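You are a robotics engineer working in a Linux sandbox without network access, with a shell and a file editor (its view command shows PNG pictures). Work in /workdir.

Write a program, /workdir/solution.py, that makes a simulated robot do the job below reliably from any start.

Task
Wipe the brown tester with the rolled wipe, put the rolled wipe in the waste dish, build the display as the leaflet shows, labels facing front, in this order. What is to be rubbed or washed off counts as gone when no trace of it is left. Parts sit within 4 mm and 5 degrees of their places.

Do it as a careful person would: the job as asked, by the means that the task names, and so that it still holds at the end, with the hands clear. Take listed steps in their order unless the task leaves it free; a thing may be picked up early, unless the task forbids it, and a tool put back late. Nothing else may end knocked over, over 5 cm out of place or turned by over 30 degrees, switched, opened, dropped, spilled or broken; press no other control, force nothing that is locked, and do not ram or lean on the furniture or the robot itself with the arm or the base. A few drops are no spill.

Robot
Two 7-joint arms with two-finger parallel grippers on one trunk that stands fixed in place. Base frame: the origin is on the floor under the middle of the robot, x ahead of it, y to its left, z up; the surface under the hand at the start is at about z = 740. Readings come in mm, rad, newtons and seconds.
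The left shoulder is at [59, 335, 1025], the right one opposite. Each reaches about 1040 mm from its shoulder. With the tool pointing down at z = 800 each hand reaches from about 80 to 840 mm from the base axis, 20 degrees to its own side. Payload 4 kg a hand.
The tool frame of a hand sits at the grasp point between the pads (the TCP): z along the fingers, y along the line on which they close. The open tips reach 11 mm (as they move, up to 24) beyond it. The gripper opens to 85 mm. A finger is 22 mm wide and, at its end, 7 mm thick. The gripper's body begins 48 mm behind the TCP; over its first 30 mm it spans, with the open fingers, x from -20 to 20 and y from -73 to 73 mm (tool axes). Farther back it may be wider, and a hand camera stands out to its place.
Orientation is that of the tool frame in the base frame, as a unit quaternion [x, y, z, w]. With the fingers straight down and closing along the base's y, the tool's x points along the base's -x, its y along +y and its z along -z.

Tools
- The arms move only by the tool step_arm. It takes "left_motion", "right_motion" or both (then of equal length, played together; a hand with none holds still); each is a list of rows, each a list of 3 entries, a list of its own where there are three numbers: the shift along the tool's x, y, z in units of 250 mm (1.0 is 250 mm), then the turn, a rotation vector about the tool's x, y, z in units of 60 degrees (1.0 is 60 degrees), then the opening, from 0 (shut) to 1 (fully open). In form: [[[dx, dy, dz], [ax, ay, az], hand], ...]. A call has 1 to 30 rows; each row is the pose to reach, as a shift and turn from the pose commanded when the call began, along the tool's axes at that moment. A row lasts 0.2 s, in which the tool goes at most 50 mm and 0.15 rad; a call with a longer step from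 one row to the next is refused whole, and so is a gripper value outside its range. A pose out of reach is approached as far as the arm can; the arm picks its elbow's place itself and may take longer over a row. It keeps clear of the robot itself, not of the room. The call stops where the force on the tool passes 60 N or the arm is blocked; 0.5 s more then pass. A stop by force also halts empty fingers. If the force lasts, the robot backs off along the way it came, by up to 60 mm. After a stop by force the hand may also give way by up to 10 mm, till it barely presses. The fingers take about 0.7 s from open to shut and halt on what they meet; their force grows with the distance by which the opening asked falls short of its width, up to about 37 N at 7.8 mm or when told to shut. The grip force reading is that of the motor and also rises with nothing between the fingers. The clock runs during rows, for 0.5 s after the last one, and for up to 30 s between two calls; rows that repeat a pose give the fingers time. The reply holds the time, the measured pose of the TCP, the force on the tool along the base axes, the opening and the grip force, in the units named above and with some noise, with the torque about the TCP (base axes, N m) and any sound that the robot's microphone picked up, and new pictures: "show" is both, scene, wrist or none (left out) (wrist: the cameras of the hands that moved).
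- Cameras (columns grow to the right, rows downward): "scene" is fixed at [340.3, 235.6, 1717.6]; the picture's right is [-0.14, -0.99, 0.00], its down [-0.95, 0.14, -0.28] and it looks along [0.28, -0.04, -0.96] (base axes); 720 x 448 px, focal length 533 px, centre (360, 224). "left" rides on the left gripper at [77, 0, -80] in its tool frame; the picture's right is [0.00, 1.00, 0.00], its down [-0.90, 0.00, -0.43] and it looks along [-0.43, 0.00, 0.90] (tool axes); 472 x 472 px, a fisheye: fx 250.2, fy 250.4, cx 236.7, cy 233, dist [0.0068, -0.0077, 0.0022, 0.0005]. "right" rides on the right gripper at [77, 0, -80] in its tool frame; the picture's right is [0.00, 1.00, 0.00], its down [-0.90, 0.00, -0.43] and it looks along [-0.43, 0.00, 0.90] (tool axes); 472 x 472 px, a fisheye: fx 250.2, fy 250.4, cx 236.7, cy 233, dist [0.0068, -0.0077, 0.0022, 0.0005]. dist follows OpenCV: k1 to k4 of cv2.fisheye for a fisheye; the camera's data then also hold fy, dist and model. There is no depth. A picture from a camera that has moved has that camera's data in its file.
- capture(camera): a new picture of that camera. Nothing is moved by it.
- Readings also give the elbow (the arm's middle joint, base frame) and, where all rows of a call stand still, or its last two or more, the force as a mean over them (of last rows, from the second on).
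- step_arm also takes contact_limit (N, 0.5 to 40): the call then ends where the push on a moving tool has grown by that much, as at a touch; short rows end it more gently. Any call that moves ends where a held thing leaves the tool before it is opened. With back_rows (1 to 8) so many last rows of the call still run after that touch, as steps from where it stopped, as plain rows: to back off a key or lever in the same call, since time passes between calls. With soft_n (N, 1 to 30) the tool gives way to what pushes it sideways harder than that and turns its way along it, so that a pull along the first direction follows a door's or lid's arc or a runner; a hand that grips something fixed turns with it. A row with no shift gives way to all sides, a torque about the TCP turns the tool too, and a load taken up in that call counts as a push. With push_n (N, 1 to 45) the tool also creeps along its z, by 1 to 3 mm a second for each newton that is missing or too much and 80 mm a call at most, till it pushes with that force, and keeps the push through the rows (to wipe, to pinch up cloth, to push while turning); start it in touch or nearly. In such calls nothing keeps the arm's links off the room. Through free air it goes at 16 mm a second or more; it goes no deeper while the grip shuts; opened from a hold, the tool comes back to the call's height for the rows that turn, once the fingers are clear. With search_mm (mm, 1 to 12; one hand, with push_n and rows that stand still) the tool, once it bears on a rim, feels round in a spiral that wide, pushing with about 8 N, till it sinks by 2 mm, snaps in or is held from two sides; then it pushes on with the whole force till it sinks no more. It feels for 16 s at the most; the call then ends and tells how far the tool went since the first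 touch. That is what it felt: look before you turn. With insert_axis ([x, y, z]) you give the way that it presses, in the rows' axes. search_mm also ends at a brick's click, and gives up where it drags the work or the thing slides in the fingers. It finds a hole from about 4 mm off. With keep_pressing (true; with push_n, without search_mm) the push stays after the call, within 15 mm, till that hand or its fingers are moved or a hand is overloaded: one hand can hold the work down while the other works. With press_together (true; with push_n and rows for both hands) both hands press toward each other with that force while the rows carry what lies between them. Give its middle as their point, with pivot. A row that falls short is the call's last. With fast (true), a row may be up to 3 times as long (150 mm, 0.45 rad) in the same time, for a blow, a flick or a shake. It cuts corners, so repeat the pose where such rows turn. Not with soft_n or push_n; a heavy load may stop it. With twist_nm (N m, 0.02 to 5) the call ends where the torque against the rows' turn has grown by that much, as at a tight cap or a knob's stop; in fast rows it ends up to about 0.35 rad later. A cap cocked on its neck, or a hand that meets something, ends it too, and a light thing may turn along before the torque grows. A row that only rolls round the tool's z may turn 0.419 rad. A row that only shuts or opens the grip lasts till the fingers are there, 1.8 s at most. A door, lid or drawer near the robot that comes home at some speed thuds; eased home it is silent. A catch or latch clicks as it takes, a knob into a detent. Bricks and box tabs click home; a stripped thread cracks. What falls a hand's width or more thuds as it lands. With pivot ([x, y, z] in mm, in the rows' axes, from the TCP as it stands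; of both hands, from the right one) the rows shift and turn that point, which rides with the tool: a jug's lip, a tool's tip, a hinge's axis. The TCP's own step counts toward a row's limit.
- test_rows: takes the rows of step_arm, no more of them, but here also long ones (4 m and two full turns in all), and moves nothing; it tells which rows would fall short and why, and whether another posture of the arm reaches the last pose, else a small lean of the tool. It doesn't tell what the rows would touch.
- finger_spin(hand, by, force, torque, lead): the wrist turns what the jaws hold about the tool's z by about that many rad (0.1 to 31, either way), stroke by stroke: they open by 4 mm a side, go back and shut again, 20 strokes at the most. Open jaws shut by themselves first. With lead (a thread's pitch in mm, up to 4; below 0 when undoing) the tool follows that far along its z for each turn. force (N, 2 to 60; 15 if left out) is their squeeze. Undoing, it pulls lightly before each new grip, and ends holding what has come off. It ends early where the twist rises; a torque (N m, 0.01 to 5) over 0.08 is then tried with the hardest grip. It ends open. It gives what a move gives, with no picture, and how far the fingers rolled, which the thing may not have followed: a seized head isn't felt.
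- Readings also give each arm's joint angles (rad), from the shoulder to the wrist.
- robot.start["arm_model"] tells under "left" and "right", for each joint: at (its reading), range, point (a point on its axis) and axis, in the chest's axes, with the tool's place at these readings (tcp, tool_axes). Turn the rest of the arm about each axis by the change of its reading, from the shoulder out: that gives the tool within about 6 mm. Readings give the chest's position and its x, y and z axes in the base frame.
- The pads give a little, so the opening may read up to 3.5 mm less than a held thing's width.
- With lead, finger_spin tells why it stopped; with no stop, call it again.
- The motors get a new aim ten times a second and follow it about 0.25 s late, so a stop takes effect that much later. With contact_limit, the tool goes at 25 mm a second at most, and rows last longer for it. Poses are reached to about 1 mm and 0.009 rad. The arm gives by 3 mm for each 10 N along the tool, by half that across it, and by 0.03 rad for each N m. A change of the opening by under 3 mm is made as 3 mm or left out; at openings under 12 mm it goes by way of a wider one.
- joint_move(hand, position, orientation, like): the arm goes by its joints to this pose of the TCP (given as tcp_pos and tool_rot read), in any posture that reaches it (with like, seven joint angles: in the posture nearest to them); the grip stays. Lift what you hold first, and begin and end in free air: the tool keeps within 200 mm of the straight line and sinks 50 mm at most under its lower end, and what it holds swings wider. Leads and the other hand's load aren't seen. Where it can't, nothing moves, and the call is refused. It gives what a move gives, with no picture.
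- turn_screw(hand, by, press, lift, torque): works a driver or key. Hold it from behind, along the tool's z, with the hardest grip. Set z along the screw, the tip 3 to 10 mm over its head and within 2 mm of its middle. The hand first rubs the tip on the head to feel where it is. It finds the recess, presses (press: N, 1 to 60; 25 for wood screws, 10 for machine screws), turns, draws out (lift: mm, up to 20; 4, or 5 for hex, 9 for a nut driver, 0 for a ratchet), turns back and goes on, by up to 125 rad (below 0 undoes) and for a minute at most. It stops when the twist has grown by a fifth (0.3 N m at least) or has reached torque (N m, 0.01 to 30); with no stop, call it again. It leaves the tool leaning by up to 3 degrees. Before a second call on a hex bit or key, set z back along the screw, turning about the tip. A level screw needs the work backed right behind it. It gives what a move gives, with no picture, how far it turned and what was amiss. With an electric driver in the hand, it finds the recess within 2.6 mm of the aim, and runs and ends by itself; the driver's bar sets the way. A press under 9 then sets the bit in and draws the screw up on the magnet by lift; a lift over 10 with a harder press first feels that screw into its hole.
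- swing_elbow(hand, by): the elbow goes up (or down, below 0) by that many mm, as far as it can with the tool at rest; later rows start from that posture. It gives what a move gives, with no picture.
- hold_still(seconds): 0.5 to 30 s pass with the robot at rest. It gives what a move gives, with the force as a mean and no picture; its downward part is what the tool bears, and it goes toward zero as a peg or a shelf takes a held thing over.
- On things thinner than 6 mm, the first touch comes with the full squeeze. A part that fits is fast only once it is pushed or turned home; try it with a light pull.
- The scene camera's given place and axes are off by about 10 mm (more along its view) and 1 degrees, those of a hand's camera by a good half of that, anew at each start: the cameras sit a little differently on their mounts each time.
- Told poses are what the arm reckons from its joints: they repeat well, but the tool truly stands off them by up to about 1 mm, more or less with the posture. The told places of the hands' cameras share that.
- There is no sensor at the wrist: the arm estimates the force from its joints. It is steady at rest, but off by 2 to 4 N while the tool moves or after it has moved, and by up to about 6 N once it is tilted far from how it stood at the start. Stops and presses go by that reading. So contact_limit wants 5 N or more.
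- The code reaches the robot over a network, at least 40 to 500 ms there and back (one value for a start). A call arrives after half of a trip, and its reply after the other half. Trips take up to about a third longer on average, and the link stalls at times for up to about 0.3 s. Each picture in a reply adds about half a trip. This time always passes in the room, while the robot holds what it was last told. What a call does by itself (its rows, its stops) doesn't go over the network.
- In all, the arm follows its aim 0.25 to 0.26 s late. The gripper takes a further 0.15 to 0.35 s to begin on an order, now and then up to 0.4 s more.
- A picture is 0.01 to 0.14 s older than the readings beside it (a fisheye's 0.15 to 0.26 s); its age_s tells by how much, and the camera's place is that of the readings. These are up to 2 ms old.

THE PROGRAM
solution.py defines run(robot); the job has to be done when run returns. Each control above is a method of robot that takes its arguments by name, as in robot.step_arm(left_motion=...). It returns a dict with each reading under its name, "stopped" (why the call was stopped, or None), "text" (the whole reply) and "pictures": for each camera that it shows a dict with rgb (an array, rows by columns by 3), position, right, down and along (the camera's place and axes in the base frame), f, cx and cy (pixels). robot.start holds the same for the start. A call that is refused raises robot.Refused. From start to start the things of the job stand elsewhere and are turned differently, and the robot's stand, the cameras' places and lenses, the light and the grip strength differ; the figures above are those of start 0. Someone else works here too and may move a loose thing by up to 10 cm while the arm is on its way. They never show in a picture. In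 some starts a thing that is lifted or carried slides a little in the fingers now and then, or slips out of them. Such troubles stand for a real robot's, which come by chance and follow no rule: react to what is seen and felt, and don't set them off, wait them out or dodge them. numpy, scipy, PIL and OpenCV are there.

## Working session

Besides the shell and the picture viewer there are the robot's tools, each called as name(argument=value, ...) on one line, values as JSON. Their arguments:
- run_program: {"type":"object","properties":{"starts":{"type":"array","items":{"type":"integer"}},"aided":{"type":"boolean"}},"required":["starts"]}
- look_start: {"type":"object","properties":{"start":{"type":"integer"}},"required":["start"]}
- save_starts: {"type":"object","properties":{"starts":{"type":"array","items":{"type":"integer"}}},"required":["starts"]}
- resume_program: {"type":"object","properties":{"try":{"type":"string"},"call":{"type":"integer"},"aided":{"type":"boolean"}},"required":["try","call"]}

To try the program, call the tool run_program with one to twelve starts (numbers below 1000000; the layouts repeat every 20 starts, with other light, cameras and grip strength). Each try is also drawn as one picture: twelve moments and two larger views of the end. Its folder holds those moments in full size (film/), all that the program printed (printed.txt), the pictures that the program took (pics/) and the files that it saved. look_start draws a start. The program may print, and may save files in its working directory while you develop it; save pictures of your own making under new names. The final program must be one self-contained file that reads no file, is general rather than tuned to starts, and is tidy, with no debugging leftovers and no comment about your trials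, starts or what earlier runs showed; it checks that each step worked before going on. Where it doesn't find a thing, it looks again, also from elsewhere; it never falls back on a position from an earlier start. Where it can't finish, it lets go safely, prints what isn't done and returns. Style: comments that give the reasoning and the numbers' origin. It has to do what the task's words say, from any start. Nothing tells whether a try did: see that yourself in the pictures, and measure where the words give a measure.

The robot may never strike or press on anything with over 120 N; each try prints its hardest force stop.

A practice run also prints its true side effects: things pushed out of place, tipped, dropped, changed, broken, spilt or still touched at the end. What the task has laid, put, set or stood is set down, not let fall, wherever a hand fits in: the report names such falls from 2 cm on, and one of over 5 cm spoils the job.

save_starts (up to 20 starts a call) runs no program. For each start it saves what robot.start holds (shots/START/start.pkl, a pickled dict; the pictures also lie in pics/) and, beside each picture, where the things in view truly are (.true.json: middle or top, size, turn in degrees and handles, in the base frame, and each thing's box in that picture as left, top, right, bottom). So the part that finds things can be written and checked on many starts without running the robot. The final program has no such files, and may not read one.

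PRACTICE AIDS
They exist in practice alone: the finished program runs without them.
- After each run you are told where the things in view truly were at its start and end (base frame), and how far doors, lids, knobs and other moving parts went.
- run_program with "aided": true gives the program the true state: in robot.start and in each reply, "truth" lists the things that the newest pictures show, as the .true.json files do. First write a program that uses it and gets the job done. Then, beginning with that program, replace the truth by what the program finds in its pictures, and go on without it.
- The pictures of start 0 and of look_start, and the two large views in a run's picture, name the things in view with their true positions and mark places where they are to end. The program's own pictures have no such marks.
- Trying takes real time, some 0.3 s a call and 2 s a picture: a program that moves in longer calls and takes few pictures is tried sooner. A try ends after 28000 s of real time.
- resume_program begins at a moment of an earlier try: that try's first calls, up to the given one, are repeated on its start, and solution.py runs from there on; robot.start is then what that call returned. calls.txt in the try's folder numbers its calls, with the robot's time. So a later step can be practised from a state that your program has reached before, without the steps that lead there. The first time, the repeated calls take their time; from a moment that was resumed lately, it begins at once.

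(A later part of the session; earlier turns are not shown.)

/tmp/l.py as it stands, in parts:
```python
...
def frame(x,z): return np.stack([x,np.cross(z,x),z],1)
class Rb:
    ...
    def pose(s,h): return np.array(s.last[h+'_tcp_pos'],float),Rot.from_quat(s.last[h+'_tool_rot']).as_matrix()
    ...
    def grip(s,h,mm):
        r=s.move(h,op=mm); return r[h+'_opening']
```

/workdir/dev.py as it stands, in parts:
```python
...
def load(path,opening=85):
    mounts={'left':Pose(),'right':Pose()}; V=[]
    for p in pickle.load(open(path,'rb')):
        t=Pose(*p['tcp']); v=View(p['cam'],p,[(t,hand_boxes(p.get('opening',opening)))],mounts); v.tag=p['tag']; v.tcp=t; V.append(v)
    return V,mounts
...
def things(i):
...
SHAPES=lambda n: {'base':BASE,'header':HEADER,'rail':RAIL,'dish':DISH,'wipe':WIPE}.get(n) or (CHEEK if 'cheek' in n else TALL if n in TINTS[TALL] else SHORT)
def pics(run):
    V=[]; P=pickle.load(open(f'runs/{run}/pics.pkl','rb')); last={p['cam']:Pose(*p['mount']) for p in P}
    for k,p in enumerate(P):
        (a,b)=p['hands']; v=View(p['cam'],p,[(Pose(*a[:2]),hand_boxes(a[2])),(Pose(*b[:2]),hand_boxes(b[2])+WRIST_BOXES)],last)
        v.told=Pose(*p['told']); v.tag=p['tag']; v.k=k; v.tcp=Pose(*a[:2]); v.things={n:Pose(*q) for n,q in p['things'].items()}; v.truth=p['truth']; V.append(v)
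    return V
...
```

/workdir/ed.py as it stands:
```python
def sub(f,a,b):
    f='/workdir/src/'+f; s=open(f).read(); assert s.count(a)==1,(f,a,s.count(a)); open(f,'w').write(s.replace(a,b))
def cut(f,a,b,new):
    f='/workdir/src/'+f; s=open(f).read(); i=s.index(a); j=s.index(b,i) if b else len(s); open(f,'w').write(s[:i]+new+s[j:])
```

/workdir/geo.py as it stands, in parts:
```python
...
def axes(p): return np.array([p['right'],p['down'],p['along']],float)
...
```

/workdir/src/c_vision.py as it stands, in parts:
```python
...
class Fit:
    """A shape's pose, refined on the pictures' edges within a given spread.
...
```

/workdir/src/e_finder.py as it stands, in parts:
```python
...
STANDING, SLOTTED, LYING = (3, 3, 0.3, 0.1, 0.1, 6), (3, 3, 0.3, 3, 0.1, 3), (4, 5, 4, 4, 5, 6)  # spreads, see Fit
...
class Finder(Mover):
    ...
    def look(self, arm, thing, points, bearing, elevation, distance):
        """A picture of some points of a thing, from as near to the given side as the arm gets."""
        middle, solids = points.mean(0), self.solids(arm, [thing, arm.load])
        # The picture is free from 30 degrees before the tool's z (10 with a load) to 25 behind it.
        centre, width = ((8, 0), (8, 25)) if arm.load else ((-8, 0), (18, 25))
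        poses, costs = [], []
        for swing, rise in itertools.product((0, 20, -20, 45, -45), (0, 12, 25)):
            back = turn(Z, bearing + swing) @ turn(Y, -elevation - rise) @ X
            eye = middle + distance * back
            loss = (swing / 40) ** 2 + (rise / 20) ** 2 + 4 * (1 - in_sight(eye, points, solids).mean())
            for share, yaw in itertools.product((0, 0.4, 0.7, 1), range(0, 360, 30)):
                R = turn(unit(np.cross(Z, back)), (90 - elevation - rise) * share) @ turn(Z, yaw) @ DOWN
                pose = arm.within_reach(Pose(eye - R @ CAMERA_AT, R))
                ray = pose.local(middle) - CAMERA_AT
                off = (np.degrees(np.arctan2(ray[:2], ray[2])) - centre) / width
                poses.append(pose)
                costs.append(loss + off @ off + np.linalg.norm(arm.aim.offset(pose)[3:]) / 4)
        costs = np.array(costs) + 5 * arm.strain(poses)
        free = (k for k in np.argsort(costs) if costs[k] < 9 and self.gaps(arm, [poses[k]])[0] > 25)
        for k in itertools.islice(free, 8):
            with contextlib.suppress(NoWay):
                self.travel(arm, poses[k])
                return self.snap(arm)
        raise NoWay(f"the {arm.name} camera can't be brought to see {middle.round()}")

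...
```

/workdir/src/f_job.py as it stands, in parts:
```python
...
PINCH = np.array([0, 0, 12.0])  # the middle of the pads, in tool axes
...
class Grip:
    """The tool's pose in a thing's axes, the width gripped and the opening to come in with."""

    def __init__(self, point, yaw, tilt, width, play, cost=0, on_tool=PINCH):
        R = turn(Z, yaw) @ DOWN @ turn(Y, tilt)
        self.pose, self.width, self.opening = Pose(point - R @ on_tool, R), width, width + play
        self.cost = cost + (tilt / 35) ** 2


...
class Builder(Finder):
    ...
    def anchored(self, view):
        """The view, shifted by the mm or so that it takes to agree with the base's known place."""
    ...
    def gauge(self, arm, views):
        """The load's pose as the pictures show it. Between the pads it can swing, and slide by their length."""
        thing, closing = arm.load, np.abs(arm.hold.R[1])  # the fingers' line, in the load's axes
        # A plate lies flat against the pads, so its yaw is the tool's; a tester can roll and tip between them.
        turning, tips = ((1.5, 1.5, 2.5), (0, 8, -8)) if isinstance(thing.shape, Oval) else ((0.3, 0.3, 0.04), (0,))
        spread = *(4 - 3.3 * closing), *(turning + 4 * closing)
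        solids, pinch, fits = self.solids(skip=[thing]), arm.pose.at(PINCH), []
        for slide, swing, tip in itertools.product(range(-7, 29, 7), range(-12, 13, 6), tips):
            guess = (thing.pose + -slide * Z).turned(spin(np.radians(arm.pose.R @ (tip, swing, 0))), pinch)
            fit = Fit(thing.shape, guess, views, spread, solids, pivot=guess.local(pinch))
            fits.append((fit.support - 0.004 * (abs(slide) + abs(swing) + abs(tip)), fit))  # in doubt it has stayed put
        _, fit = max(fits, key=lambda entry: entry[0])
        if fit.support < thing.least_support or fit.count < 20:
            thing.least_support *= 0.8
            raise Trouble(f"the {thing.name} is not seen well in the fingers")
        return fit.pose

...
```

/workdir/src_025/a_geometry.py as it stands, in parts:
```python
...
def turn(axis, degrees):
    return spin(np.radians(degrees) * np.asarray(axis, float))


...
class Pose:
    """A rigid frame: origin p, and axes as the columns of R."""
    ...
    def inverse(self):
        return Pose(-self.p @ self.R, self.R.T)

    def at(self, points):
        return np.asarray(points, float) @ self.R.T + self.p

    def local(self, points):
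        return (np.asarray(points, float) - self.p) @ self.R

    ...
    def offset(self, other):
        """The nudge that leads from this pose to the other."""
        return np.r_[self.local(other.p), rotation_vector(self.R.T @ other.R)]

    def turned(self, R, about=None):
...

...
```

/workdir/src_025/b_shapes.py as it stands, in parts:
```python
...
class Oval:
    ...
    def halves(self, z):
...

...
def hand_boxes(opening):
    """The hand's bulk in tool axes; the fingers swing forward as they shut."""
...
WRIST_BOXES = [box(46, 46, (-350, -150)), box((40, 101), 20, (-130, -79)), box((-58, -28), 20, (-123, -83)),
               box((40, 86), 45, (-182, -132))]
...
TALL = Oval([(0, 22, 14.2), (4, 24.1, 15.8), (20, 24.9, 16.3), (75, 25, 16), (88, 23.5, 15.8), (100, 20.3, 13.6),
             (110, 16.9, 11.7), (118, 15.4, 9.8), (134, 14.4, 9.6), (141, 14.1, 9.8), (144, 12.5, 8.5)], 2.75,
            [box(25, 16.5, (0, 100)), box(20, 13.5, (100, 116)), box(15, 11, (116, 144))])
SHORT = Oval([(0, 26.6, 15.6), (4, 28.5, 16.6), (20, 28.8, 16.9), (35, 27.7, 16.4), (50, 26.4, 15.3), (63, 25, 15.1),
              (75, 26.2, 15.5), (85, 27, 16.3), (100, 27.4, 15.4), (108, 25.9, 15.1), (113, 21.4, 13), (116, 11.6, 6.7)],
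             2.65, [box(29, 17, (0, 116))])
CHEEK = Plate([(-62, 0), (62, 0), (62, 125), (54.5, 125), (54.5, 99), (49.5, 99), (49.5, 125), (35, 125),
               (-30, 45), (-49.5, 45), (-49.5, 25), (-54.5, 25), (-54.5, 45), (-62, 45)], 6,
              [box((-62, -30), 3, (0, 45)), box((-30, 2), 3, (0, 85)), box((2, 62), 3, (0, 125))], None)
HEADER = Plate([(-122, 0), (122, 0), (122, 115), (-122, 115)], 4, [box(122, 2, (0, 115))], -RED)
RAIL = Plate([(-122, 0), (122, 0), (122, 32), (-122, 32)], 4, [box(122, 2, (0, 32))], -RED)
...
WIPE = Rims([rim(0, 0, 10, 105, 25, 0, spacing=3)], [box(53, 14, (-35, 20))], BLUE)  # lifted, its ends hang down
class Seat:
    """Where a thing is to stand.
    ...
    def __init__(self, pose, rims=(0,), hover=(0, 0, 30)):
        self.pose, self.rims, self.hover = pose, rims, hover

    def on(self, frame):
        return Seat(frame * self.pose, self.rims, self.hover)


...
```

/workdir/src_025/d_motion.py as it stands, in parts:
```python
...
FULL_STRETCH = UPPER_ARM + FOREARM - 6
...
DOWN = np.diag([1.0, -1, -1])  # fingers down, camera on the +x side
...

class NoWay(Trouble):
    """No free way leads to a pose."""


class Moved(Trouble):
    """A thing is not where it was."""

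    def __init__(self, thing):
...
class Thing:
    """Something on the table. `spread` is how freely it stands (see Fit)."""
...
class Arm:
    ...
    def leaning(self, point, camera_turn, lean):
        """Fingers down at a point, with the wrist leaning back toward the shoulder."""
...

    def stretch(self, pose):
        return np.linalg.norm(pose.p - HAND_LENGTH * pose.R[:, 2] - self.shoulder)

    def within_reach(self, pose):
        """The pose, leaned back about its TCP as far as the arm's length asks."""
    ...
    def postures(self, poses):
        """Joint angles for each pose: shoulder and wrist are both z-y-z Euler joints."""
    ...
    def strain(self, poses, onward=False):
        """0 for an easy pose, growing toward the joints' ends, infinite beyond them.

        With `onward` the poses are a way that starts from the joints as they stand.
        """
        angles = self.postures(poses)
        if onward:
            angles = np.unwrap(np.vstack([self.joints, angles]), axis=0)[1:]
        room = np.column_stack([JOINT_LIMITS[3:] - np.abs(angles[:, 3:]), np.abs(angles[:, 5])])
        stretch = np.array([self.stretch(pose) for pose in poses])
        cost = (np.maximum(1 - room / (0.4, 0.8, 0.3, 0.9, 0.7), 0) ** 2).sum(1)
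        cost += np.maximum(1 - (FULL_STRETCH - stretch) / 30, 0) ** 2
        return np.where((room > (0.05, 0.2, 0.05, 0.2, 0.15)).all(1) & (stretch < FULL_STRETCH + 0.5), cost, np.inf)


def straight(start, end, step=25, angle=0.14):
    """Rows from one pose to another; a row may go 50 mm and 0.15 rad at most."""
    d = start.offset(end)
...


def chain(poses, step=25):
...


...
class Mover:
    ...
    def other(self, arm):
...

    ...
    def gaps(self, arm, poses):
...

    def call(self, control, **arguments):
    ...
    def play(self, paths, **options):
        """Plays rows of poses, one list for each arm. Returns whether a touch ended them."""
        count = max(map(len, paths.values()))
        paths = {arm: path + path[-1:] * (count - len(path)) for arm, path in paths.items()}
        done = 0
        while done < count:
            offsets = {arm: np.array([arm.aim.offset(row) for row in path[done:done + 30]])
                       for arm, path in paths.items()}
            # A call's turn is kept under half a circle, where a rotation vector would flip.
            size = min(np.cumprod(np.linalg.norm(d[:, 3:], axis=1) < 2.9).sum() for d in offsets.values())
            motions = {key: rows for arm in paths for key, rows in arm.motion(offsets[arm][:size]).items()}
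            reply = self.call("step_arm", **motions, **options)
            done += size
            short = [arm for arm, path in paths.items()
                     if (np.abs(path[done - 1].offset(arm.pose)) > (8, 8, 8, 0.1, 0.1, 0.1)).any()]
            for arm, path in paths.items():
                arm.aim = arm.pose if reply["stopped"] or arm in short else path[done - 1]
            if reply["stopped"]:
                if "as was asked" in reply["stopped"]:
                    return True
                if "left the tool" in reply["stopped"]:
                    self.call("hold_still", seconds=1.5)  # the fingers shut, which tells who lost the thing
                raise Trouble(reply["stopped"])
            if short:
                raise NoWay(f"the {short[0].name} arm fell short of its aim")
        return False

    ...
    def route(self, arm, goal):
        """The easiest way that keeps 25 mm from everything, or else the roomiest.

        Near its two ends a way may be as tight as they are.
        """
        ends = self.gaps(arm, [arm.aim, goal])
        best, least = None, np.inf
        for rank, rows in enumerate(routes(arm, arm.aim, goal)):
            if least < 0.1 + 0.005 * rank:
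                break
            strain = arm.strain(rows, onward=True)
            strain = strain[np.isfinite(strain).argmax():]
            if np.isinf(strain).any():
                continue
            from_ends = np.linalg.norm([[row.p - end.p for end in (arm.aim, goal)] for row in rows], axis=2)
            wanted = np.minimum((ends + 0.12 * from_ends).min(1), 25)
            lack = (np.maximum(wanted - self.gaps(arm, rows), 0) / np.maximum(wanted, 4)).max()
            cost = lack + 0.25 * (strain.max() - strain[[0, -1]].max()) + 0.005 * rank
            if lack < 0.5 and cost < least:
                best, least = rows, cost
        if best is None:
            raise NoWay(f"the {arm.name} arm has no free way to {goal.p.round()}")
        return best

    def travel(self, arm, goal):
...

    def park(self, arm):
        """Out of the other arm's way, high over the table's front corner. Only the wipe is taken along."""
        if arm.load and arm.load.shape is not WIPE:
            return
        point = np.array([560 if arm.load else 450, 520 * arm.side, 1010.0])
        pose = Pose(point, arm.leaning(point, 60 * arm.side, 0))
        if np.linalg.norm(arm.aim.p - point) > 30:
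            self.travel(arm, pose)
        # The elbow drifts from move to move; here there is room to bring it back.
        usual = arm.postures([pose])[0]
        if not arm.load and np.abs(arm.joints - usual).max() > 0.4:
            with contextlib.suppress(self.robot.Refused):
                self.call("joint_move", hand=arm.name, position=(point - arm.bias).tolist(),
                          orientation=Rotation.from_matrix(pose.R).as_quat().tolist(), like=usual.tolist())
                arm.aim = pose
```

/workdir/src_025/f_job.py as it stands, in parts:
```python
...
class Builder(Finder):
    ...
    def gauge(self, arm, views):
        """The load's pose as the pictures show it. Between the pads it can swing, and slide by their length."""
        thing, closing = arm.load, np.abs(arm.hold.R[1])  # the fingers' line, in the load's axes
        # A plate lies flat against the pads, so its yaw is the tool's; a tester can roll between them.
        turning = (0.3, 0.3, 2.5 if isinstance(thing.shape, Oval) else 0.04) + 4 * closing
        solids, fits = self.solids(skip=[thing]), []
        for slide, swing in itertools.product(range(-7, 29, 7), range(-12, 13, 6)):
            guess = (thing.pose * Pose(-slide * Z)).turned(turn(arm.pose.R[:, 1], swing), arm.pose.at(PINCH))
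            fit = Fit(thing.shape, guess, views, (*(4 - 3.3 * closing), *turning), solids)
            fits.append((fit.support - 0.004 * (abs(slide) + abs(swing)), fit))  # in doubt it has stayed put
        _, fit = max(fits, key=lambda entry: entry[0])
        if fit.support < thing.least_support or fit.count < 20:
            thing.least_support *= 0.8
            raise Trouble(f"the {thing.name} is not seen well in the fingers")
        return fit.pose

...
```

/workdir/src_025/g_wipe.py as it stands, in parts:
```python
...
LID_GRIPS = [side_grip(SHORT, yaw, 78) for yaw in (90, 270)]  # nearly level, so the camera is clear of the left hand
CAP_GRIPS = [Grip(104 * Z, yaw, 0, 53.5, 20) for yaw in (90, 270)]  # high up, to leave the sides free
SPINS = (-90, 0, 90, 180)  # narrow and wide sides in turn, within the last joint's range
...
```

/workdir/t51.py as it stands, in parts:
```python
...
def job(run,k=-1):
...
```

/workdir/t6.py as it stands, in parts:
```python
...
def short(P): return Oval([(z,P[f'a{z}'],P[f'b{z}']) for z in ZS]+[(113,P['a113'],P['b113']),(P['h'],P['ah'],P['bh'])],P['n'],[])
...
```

View /workdir/v/a.png

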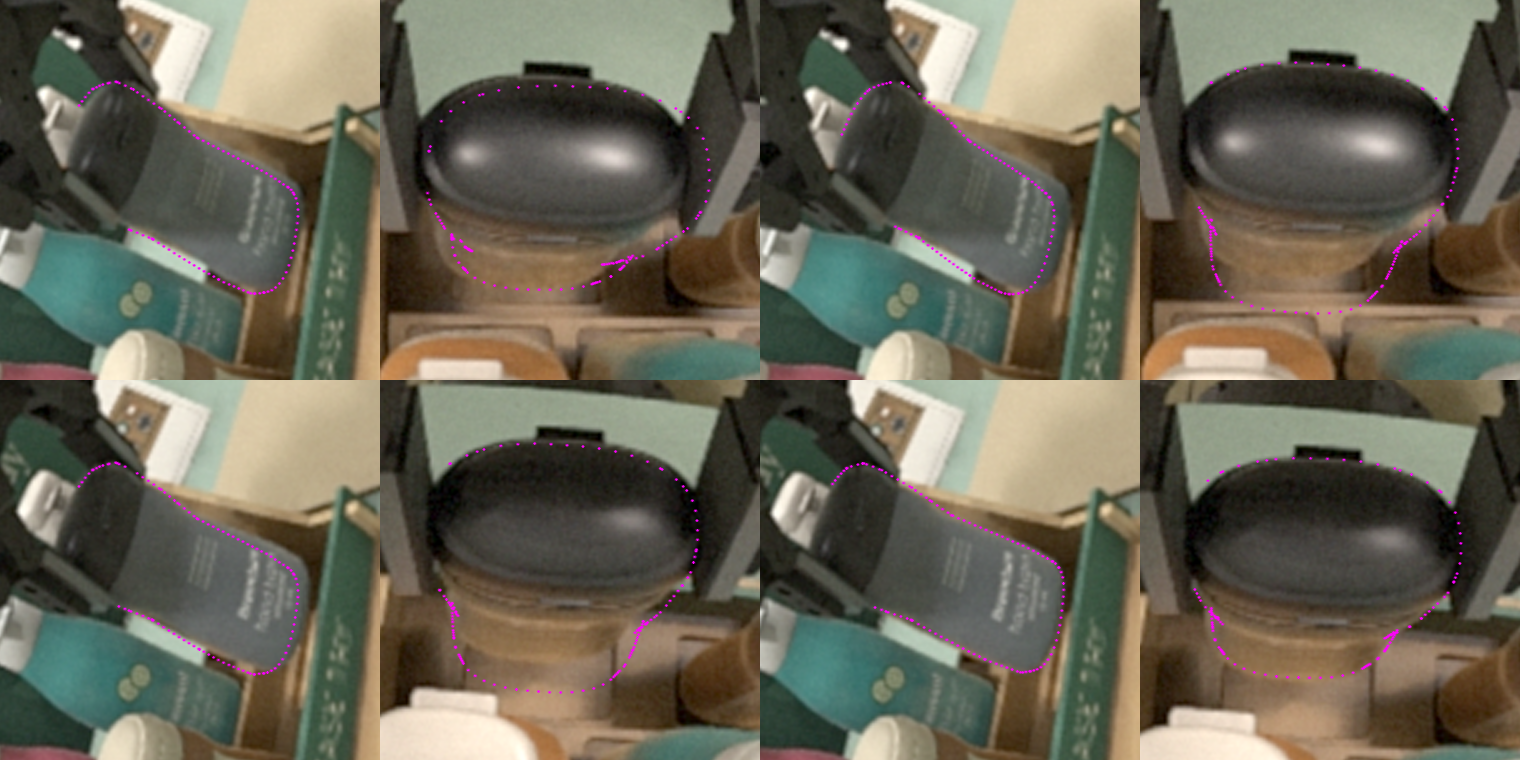

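```bash
cd /workdir; python3 - <<'E'
from ed import *
cut('f_job.py','''        # A plate lies flat against the pads''','''        _, fit = max(fits''','''        # A plate lies flat against the pads, so its yaw is the tool's; a tester can roll between them.
        turning = arm.grip.wobble, arm.grip.wobble, 2.5 if isinstance(thing.shape, Oval) else 0.04
        spread = *(4 - 3.3 * closing), *(turning + 4 * closing)
        solids, pinch, fits = self.solids(skip=[thing]), arm.pose.at(PINCH), []
        for slide, swing in itertools.product(range(-7, 29, 7), range(-12, 13, 6)):
            guess = (thing.pose + -slide * Z).turned(turn(arm.pose.R[:, 1], swing), pinch)
            fit = Fit(thing.shape, guess, views, spread, solids, pivot=guess.local(pinch))
            fits.append((fit.support - 0.004 * (abs(slide) + abs(swing)), fit))  # in doubt it has stayed put
''')
sub('f_job.py','''    """The tool's pose in a thing's axes, the width gripped and the opening to come in with."""

    def __init__(self, point, yaw, tilt, width, play, cost=0, on_tool=PINCH):
''','''    """The tool's pose in a thing's axes, the width gripped and the opening to come in with.

    `wobble` is how far the thing can tip toward a finger.
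    """

    def __init__(self, point, yaw, tilt, width, play, cost=0, on_tool=PINCH, wobble=0.3):
''')
sub('f_job.py','''        self.cost = cost + (tilt / 35) ** 2
''','''        self.cost, self.wobble = cost + (tilt / 35) ** 2, wobble
''')
sub('g_wipe.py','''CAP_GRIPS = [Grip(104 * Z, yaw, 0, 53.5, 20) for yaw in (90, 270)]  # high up, to leave the sides free''','''CAP_GRIPS = [Grip(104 * Z, yaw, 0, 53.5, 20, wobble=1.5) for yaw in (90, 270)]  # on the rounded top, off the sides''')
E
cat > t56.py <<'E'
from t51 import *
for run in sys.argv[1:]:
  V=pics(run); P=pickle.load(open(f'runs/{run}/pics.pkl','rb')); j,_=job(run)
  for k,p in enumerate(P):
    if 'fit' not in p or 'side_view' not in V[k].tag: continue
    old=Pose(*p['fit']); v=V[k]; name=min(v.things,key=lambda n:np.linalg.norm(v.things[n].p-old.p))
    if name!='grey': continue
    j.things={n:Thing(n,SHAPES(n),q,STANDING) for n,q in v.things.items()}; th=j.things[name]; vs=[j.anchored(w) for w in (v,V[k+1])]
    tool=Pose(*p['hands'][1][:2]); cl=np.abs((tool.inverse()*th.pose).R[1]); sp=(*(4-3.3*cl),*((.3,.3,2.5)+4*cl)); so=j.solids(skip=[th]); pin=tool.at(PINCH); R=[]
    for slide,swing in itertools.product(range(-7,29,7),range(-12,13,6)):
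        g=(th.pose+-slide*Z).turned(turn(tool.R[:,1],swing),pin); f=Fit(SHORT,g,vs,sp,so,pivot=g.local(pin))
        s=[Fit(SHORT,f.pose,[w],(.01,)*6,so,(1,)) for w in vs]; R.append((f.support-.004*(abs(slide)+abs(swing)),s[0].support,s[1].support,s[0].count,s[1].count,*(old.offset(f.pose)*[1,1,1,57.3,57.3,57.3])))
    R=np.array(R); print(run,k); print('  best',R[R[:,0].argmax()].round(2)); b=R[:,1].argmax()
    if b!=R[:,0].argmax(): print('  side',R[b].round(2))
E
python3 t56.py 026_start79 026_start77 026_start74 026_start75 023_start5[259] 023_start4[578]
```

```text
026_start79 103
  best [  0.46   0.49   0.46 118.   123.     0.31  -0.08  -0.08   0.02  -0.4   -0.38]
  side [  0.46   0.57   0.42 108.   114.    -0.76 -22.01   6.32 -14.11  -0.56   3.74]
026_start79 105
  best [  0.5    0.54   0.53 104.   118.     1.58   1.08   0.05   0.61  -0.55  -0.09]
  side [  0.45   0.57   0.44 107.   120.    -0.05  -0.43   0.9   -0.53  -0.02  -1.05]
026_start77 103
  best [  0.63   0.69   0.59 109.   132.     0.2    0.07  -0.     0.03  -0.14  -0.17]
  side [  0.6    0.7    0.57 109.   136.     0.2   -0.05   0.5   -0.14  -0.12  -0.28]
026_start74 122
  best [  0.65   0.67   0.64 106.   140.     0.05  -0.02  -0.02  -0.04  -0.02   0.06]
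  side [  0.63   0.68   0.63 106.   142.     0.12  -0.3   -0.01  -0.36  -0.07   0.74]
026_start75 109
  best [  0.6    0.76   0.51  80.   141.     0.09  -0.06  -0.02  -0.03  -0.01  -0.  ]
  side [  0.55   0.76   0.47  83.   142.    -0.48  -1.7   -0.59  -1.66   0.44   1.15]Traceback (most recent call last):
  File "/workdir/t56.py", line 3, in <module>
    V=pics(run); P=pickle.load(open(f'runs/{run}/pics.pkl','rb')); j,_=job(run)
  File "/workdir/dev.py", line 79, in pics
    V=[]; P=pickle.load(open(f'runs/{run}/pics.pkl','rb')); last={p['cam']:Pose(*p['mount']) for p in P}
                        ~~~~^^^^^^^^^^^^^^^^^^^^^^^^^^^^^
FileNotFoundError: [Errno 2] No such file or directory: 'runs/023_start5[259]/pics.pkl'
```

```bash
cd /workdir; python3 - <<'E'
from ed import *
# --- motion
sub('d_motion.py','''class NoWay(Trouble):
    """No free way leads to a pose."""
''','''class NoWay(Trouble):
    """No free way leads an arm to a pose."""

    def __init__(self, arm, point):
        super().__init__(f"the {arm.name} arm has no free way to {point.round()}")
        self.arm = arm
''')
sub('d_motion.py','''raise NoWay(f"the {short[0].name} arm fell short of its aim")''','''raise NoWay(short[0], paths[short[0]][-1].p)''')
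sub('d_motion.py','''raise NoWay(f"the {arm.name} arm has no free way to {goal.p.round()}")''','''raise NoWay(arm, goal.p)''')
sub('e_finder.py','''raise NoWay(f"the {arm.name} camera can't be brought to see {middle.round()}")''','''raise NoWay(arm, middle)''')
sub('d_motion.py','''        With `onward` the poses are a way that starts from the joints as they stand.
''','''        With `onward` the poses are a way that starts from the joints as they stand. A way
        may come nearer to the ends than a planned pose, so that such a pose can be reached.
''')
sub('d_motion.py','''        return np.where((room > (0.05, 0.2, 0.05, 0.2, 0.15)).all(1) & (stretch < FULL_STRETCH + 0.5), cost, np.inf)
''','''        least = np.array([0.06, 0.25, 0.08, 0.25, 0.18]) * (0.6 if onward else 1)
        return np.where((room > least).all(1) & (stretch < FULL_STRETCH + 0.5), cost, np.inf)
''')
cut('d_motion.py','''    def park(self, arm):''',None,'''    def go_by_joints(self, arm, pose):
        """To a pose in free air, in the usual posture."""
        with contextlib.suppress(self.robot.Refused):
            self.call("joint_move", hand=arm.name, position=(pose.p - arm.bias).tolist(),
                      orientation=Rotation.from_matrix(pose.R).as_quat().tolist(),
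                      like=arm.postures([pose])[0].tolist())
            arm.aim = pose

    def park(self, arm):
        """Out of the other arm's way, high over the table's front corner. Only the wipe is taken along."""
        if arm.load and arm.load.shape is not WIPE:
            return
        pose = arm.resting(560 if arm.load else 450, 520, 1010)
        if np.linalg.norm(arm.aim.p - pose.p) > 30:
            self.travel(arm, pose)
        # The elbow drifts from move to move; here there is room to bring it back.
        if not arm.load and np.abs(arm.joints - arm.postures([pose])[0]).max() > 0.4:
            self.go_by_joints(arm, pose)

    def unwind(self, arm):
        """Frees an arm that finds no way on. At z = 1130 a swinging load clears all that is on the table."""
        pose = arm.resting(520, 300, 1130)
        with contextlib.suppress(NoWay):
            self.park(self.other(arm))
        rows = [arm.within_reach(row) for row in straight(arm.aim, arm.aim + (pose.p[2] - arm.aim.p[2]) * Z)]
        if self.gaps(arm, rows).min() > min(self.gaps(arm, [arm.aim])[0] - 2, 8):
            with contextlib.suppress(NoWay):
                self.play({arm: chain([arm.aim, *rows])})
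        if arm.pose.p[2] > pose.p[2] - 60:
            self.go_by_joints(arm, pose)
''')
sub('d_motion.py','''    def stretch(self, pose):''','''    def resting(self, x, outward, z):
        """An easy pose on the arm's own side."""
        point = np.array([x, outward * self.side, z], float)
        return Pose(point, self.leaning(point, 60 * self.side, 0))

    def stretch(self, pose):''')
# --- seats
sub('b_shapes.py','''        return Seat(frame * self.pose, self.rims, self.hover)''','''        return Seat(frame * self.pose, self.rims, frame.R @ self.hover)''')
sub('b_shapes.py','''        self.pose, self.rims, self.hover = pose, rims, hover''','''        self.pose, self.rims, self.hover = pose, rims, np.array(hover)''')
E
cat > src/f_job.py <<'E'


# ---------------------------------------------------------------------------
# Picking and placing.
# ---------------------------------------------------------------------------

PINCH = np.array([0, 0, 12.0])  # the middle of the pads, in tool axes
FINGERTIP = np.array([-11, 0, 24.0])  # the corner of the shut fingers that faces away from the camera
EDGE_ON = (0.3, 2, 0.3, 2, 0.1, 2)  # seen from the hand above it, a plate shows only how it stands sideways
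STRIP_X = 510  # between the table's edge and the base
HAND_OVER = 5  # what a hand-over costs, beside 0 to 3 for an easy or a tight grip


def tool_axes(yaw, tilt):
    """Fingers down, then tilted about the line on which they close."""
    return turn(Z, yaw) @ DOWN @ turn(Y, tilt)


class Grip:
    """The tool's pose in a thing's axes, the width gripped and the opening to come in with.

    `wobble` is how far the thing can tip toward a finger.
    """

    def __init__(self, point, R, width, play, cost=0, on_tool=PINCH, wobble=0.3):
        self.pose, self.width, self.opening = Pose(point - R @ on_tool, R), width, width + play
        self.cost, self.wobble = cost, wobble

    def hand(self, opening=None):
        """The hand, as a solid in the thing's axes."""
        return self.pose, hand_boxes(opening or self.opening) + WRIST_BOXES

    def back(self, pose):
        """Whence the hand comes to a thing at this pose: from above, or along the fingers if it doesn't stand."""
        return Z if pose.tilt < 10 else -pose.R @ self.pose.R[:, 2]


def side_grip(shape, yaw, tilt):
    """Across a tester's middle. It leaves the lid free, and can stand a lying tester up."""
    return Grip(68 * Z, tool_axes(yaw, tilt), 2 * shape.halves(72)[0], 20, (tilt / 35) ** 2)


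def grips_for(shape):
    """Plates are taken by their faces, testers from above, and the wipe by a pinch of its top."""
    tilts = (0, 12, -12, 24, -24, 36, -36)
    if shape is WIPE:
        return [Grip(np.array([x, 0, 7]), tool_axes(yaw, tilt), 3, 35, (tilt / 35) ** 2, FINGERTIP)
                for x, yaw in ((-10, 0), (10, 180)) for tilt in (30, 42, 54)]
    if isinstance(shape, Plate):
        spots = {CHEEK: [(28, 92)], HEADER: [(x, 86) for x in (0, 25, -25, 50, -50)],
                 RAIL: [(x, 31) for x in (0, 25, -25)]}[shape]
        return [Grip(np.array([x, 0, z]), tool_axes(yaw, tilt), shape.thickness, 9.5, (x / 60) ** 2 + (tilt / 35) ** 2)
                for x, z in spots for yaw in (0, 180) for tilt in tilts]
    z = {TALL: 131, SHORT: 95}[shape]  # where the sides are parallel
    width, depth = 2 * np.array(shape.halves(z))
    return ([Grip(z * Z, tool_axes(yaw, tilt), size, play, cost + (tilt / 35) ** 2) for tilt in tilts
             for yaw, size, play, cost in ((0, depth, 18, 0.3), (90, width, 16, 0),
                                           (180, depth, 18, 0.3), (270, width, 16, 0))]
            + [side_grip(shape, yaw, tilt) for yaw in (90, 270) for tilt in (45, -45, 58, -58)])


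E
cat src_025/f_job.py | sed -n '/^class Builder/,$p' > v/builder_old.txt; diff <(sed -n '/^class Builder/,$p' src_025/f_job.py) /dev/null | wc -l
```

```text
240
```

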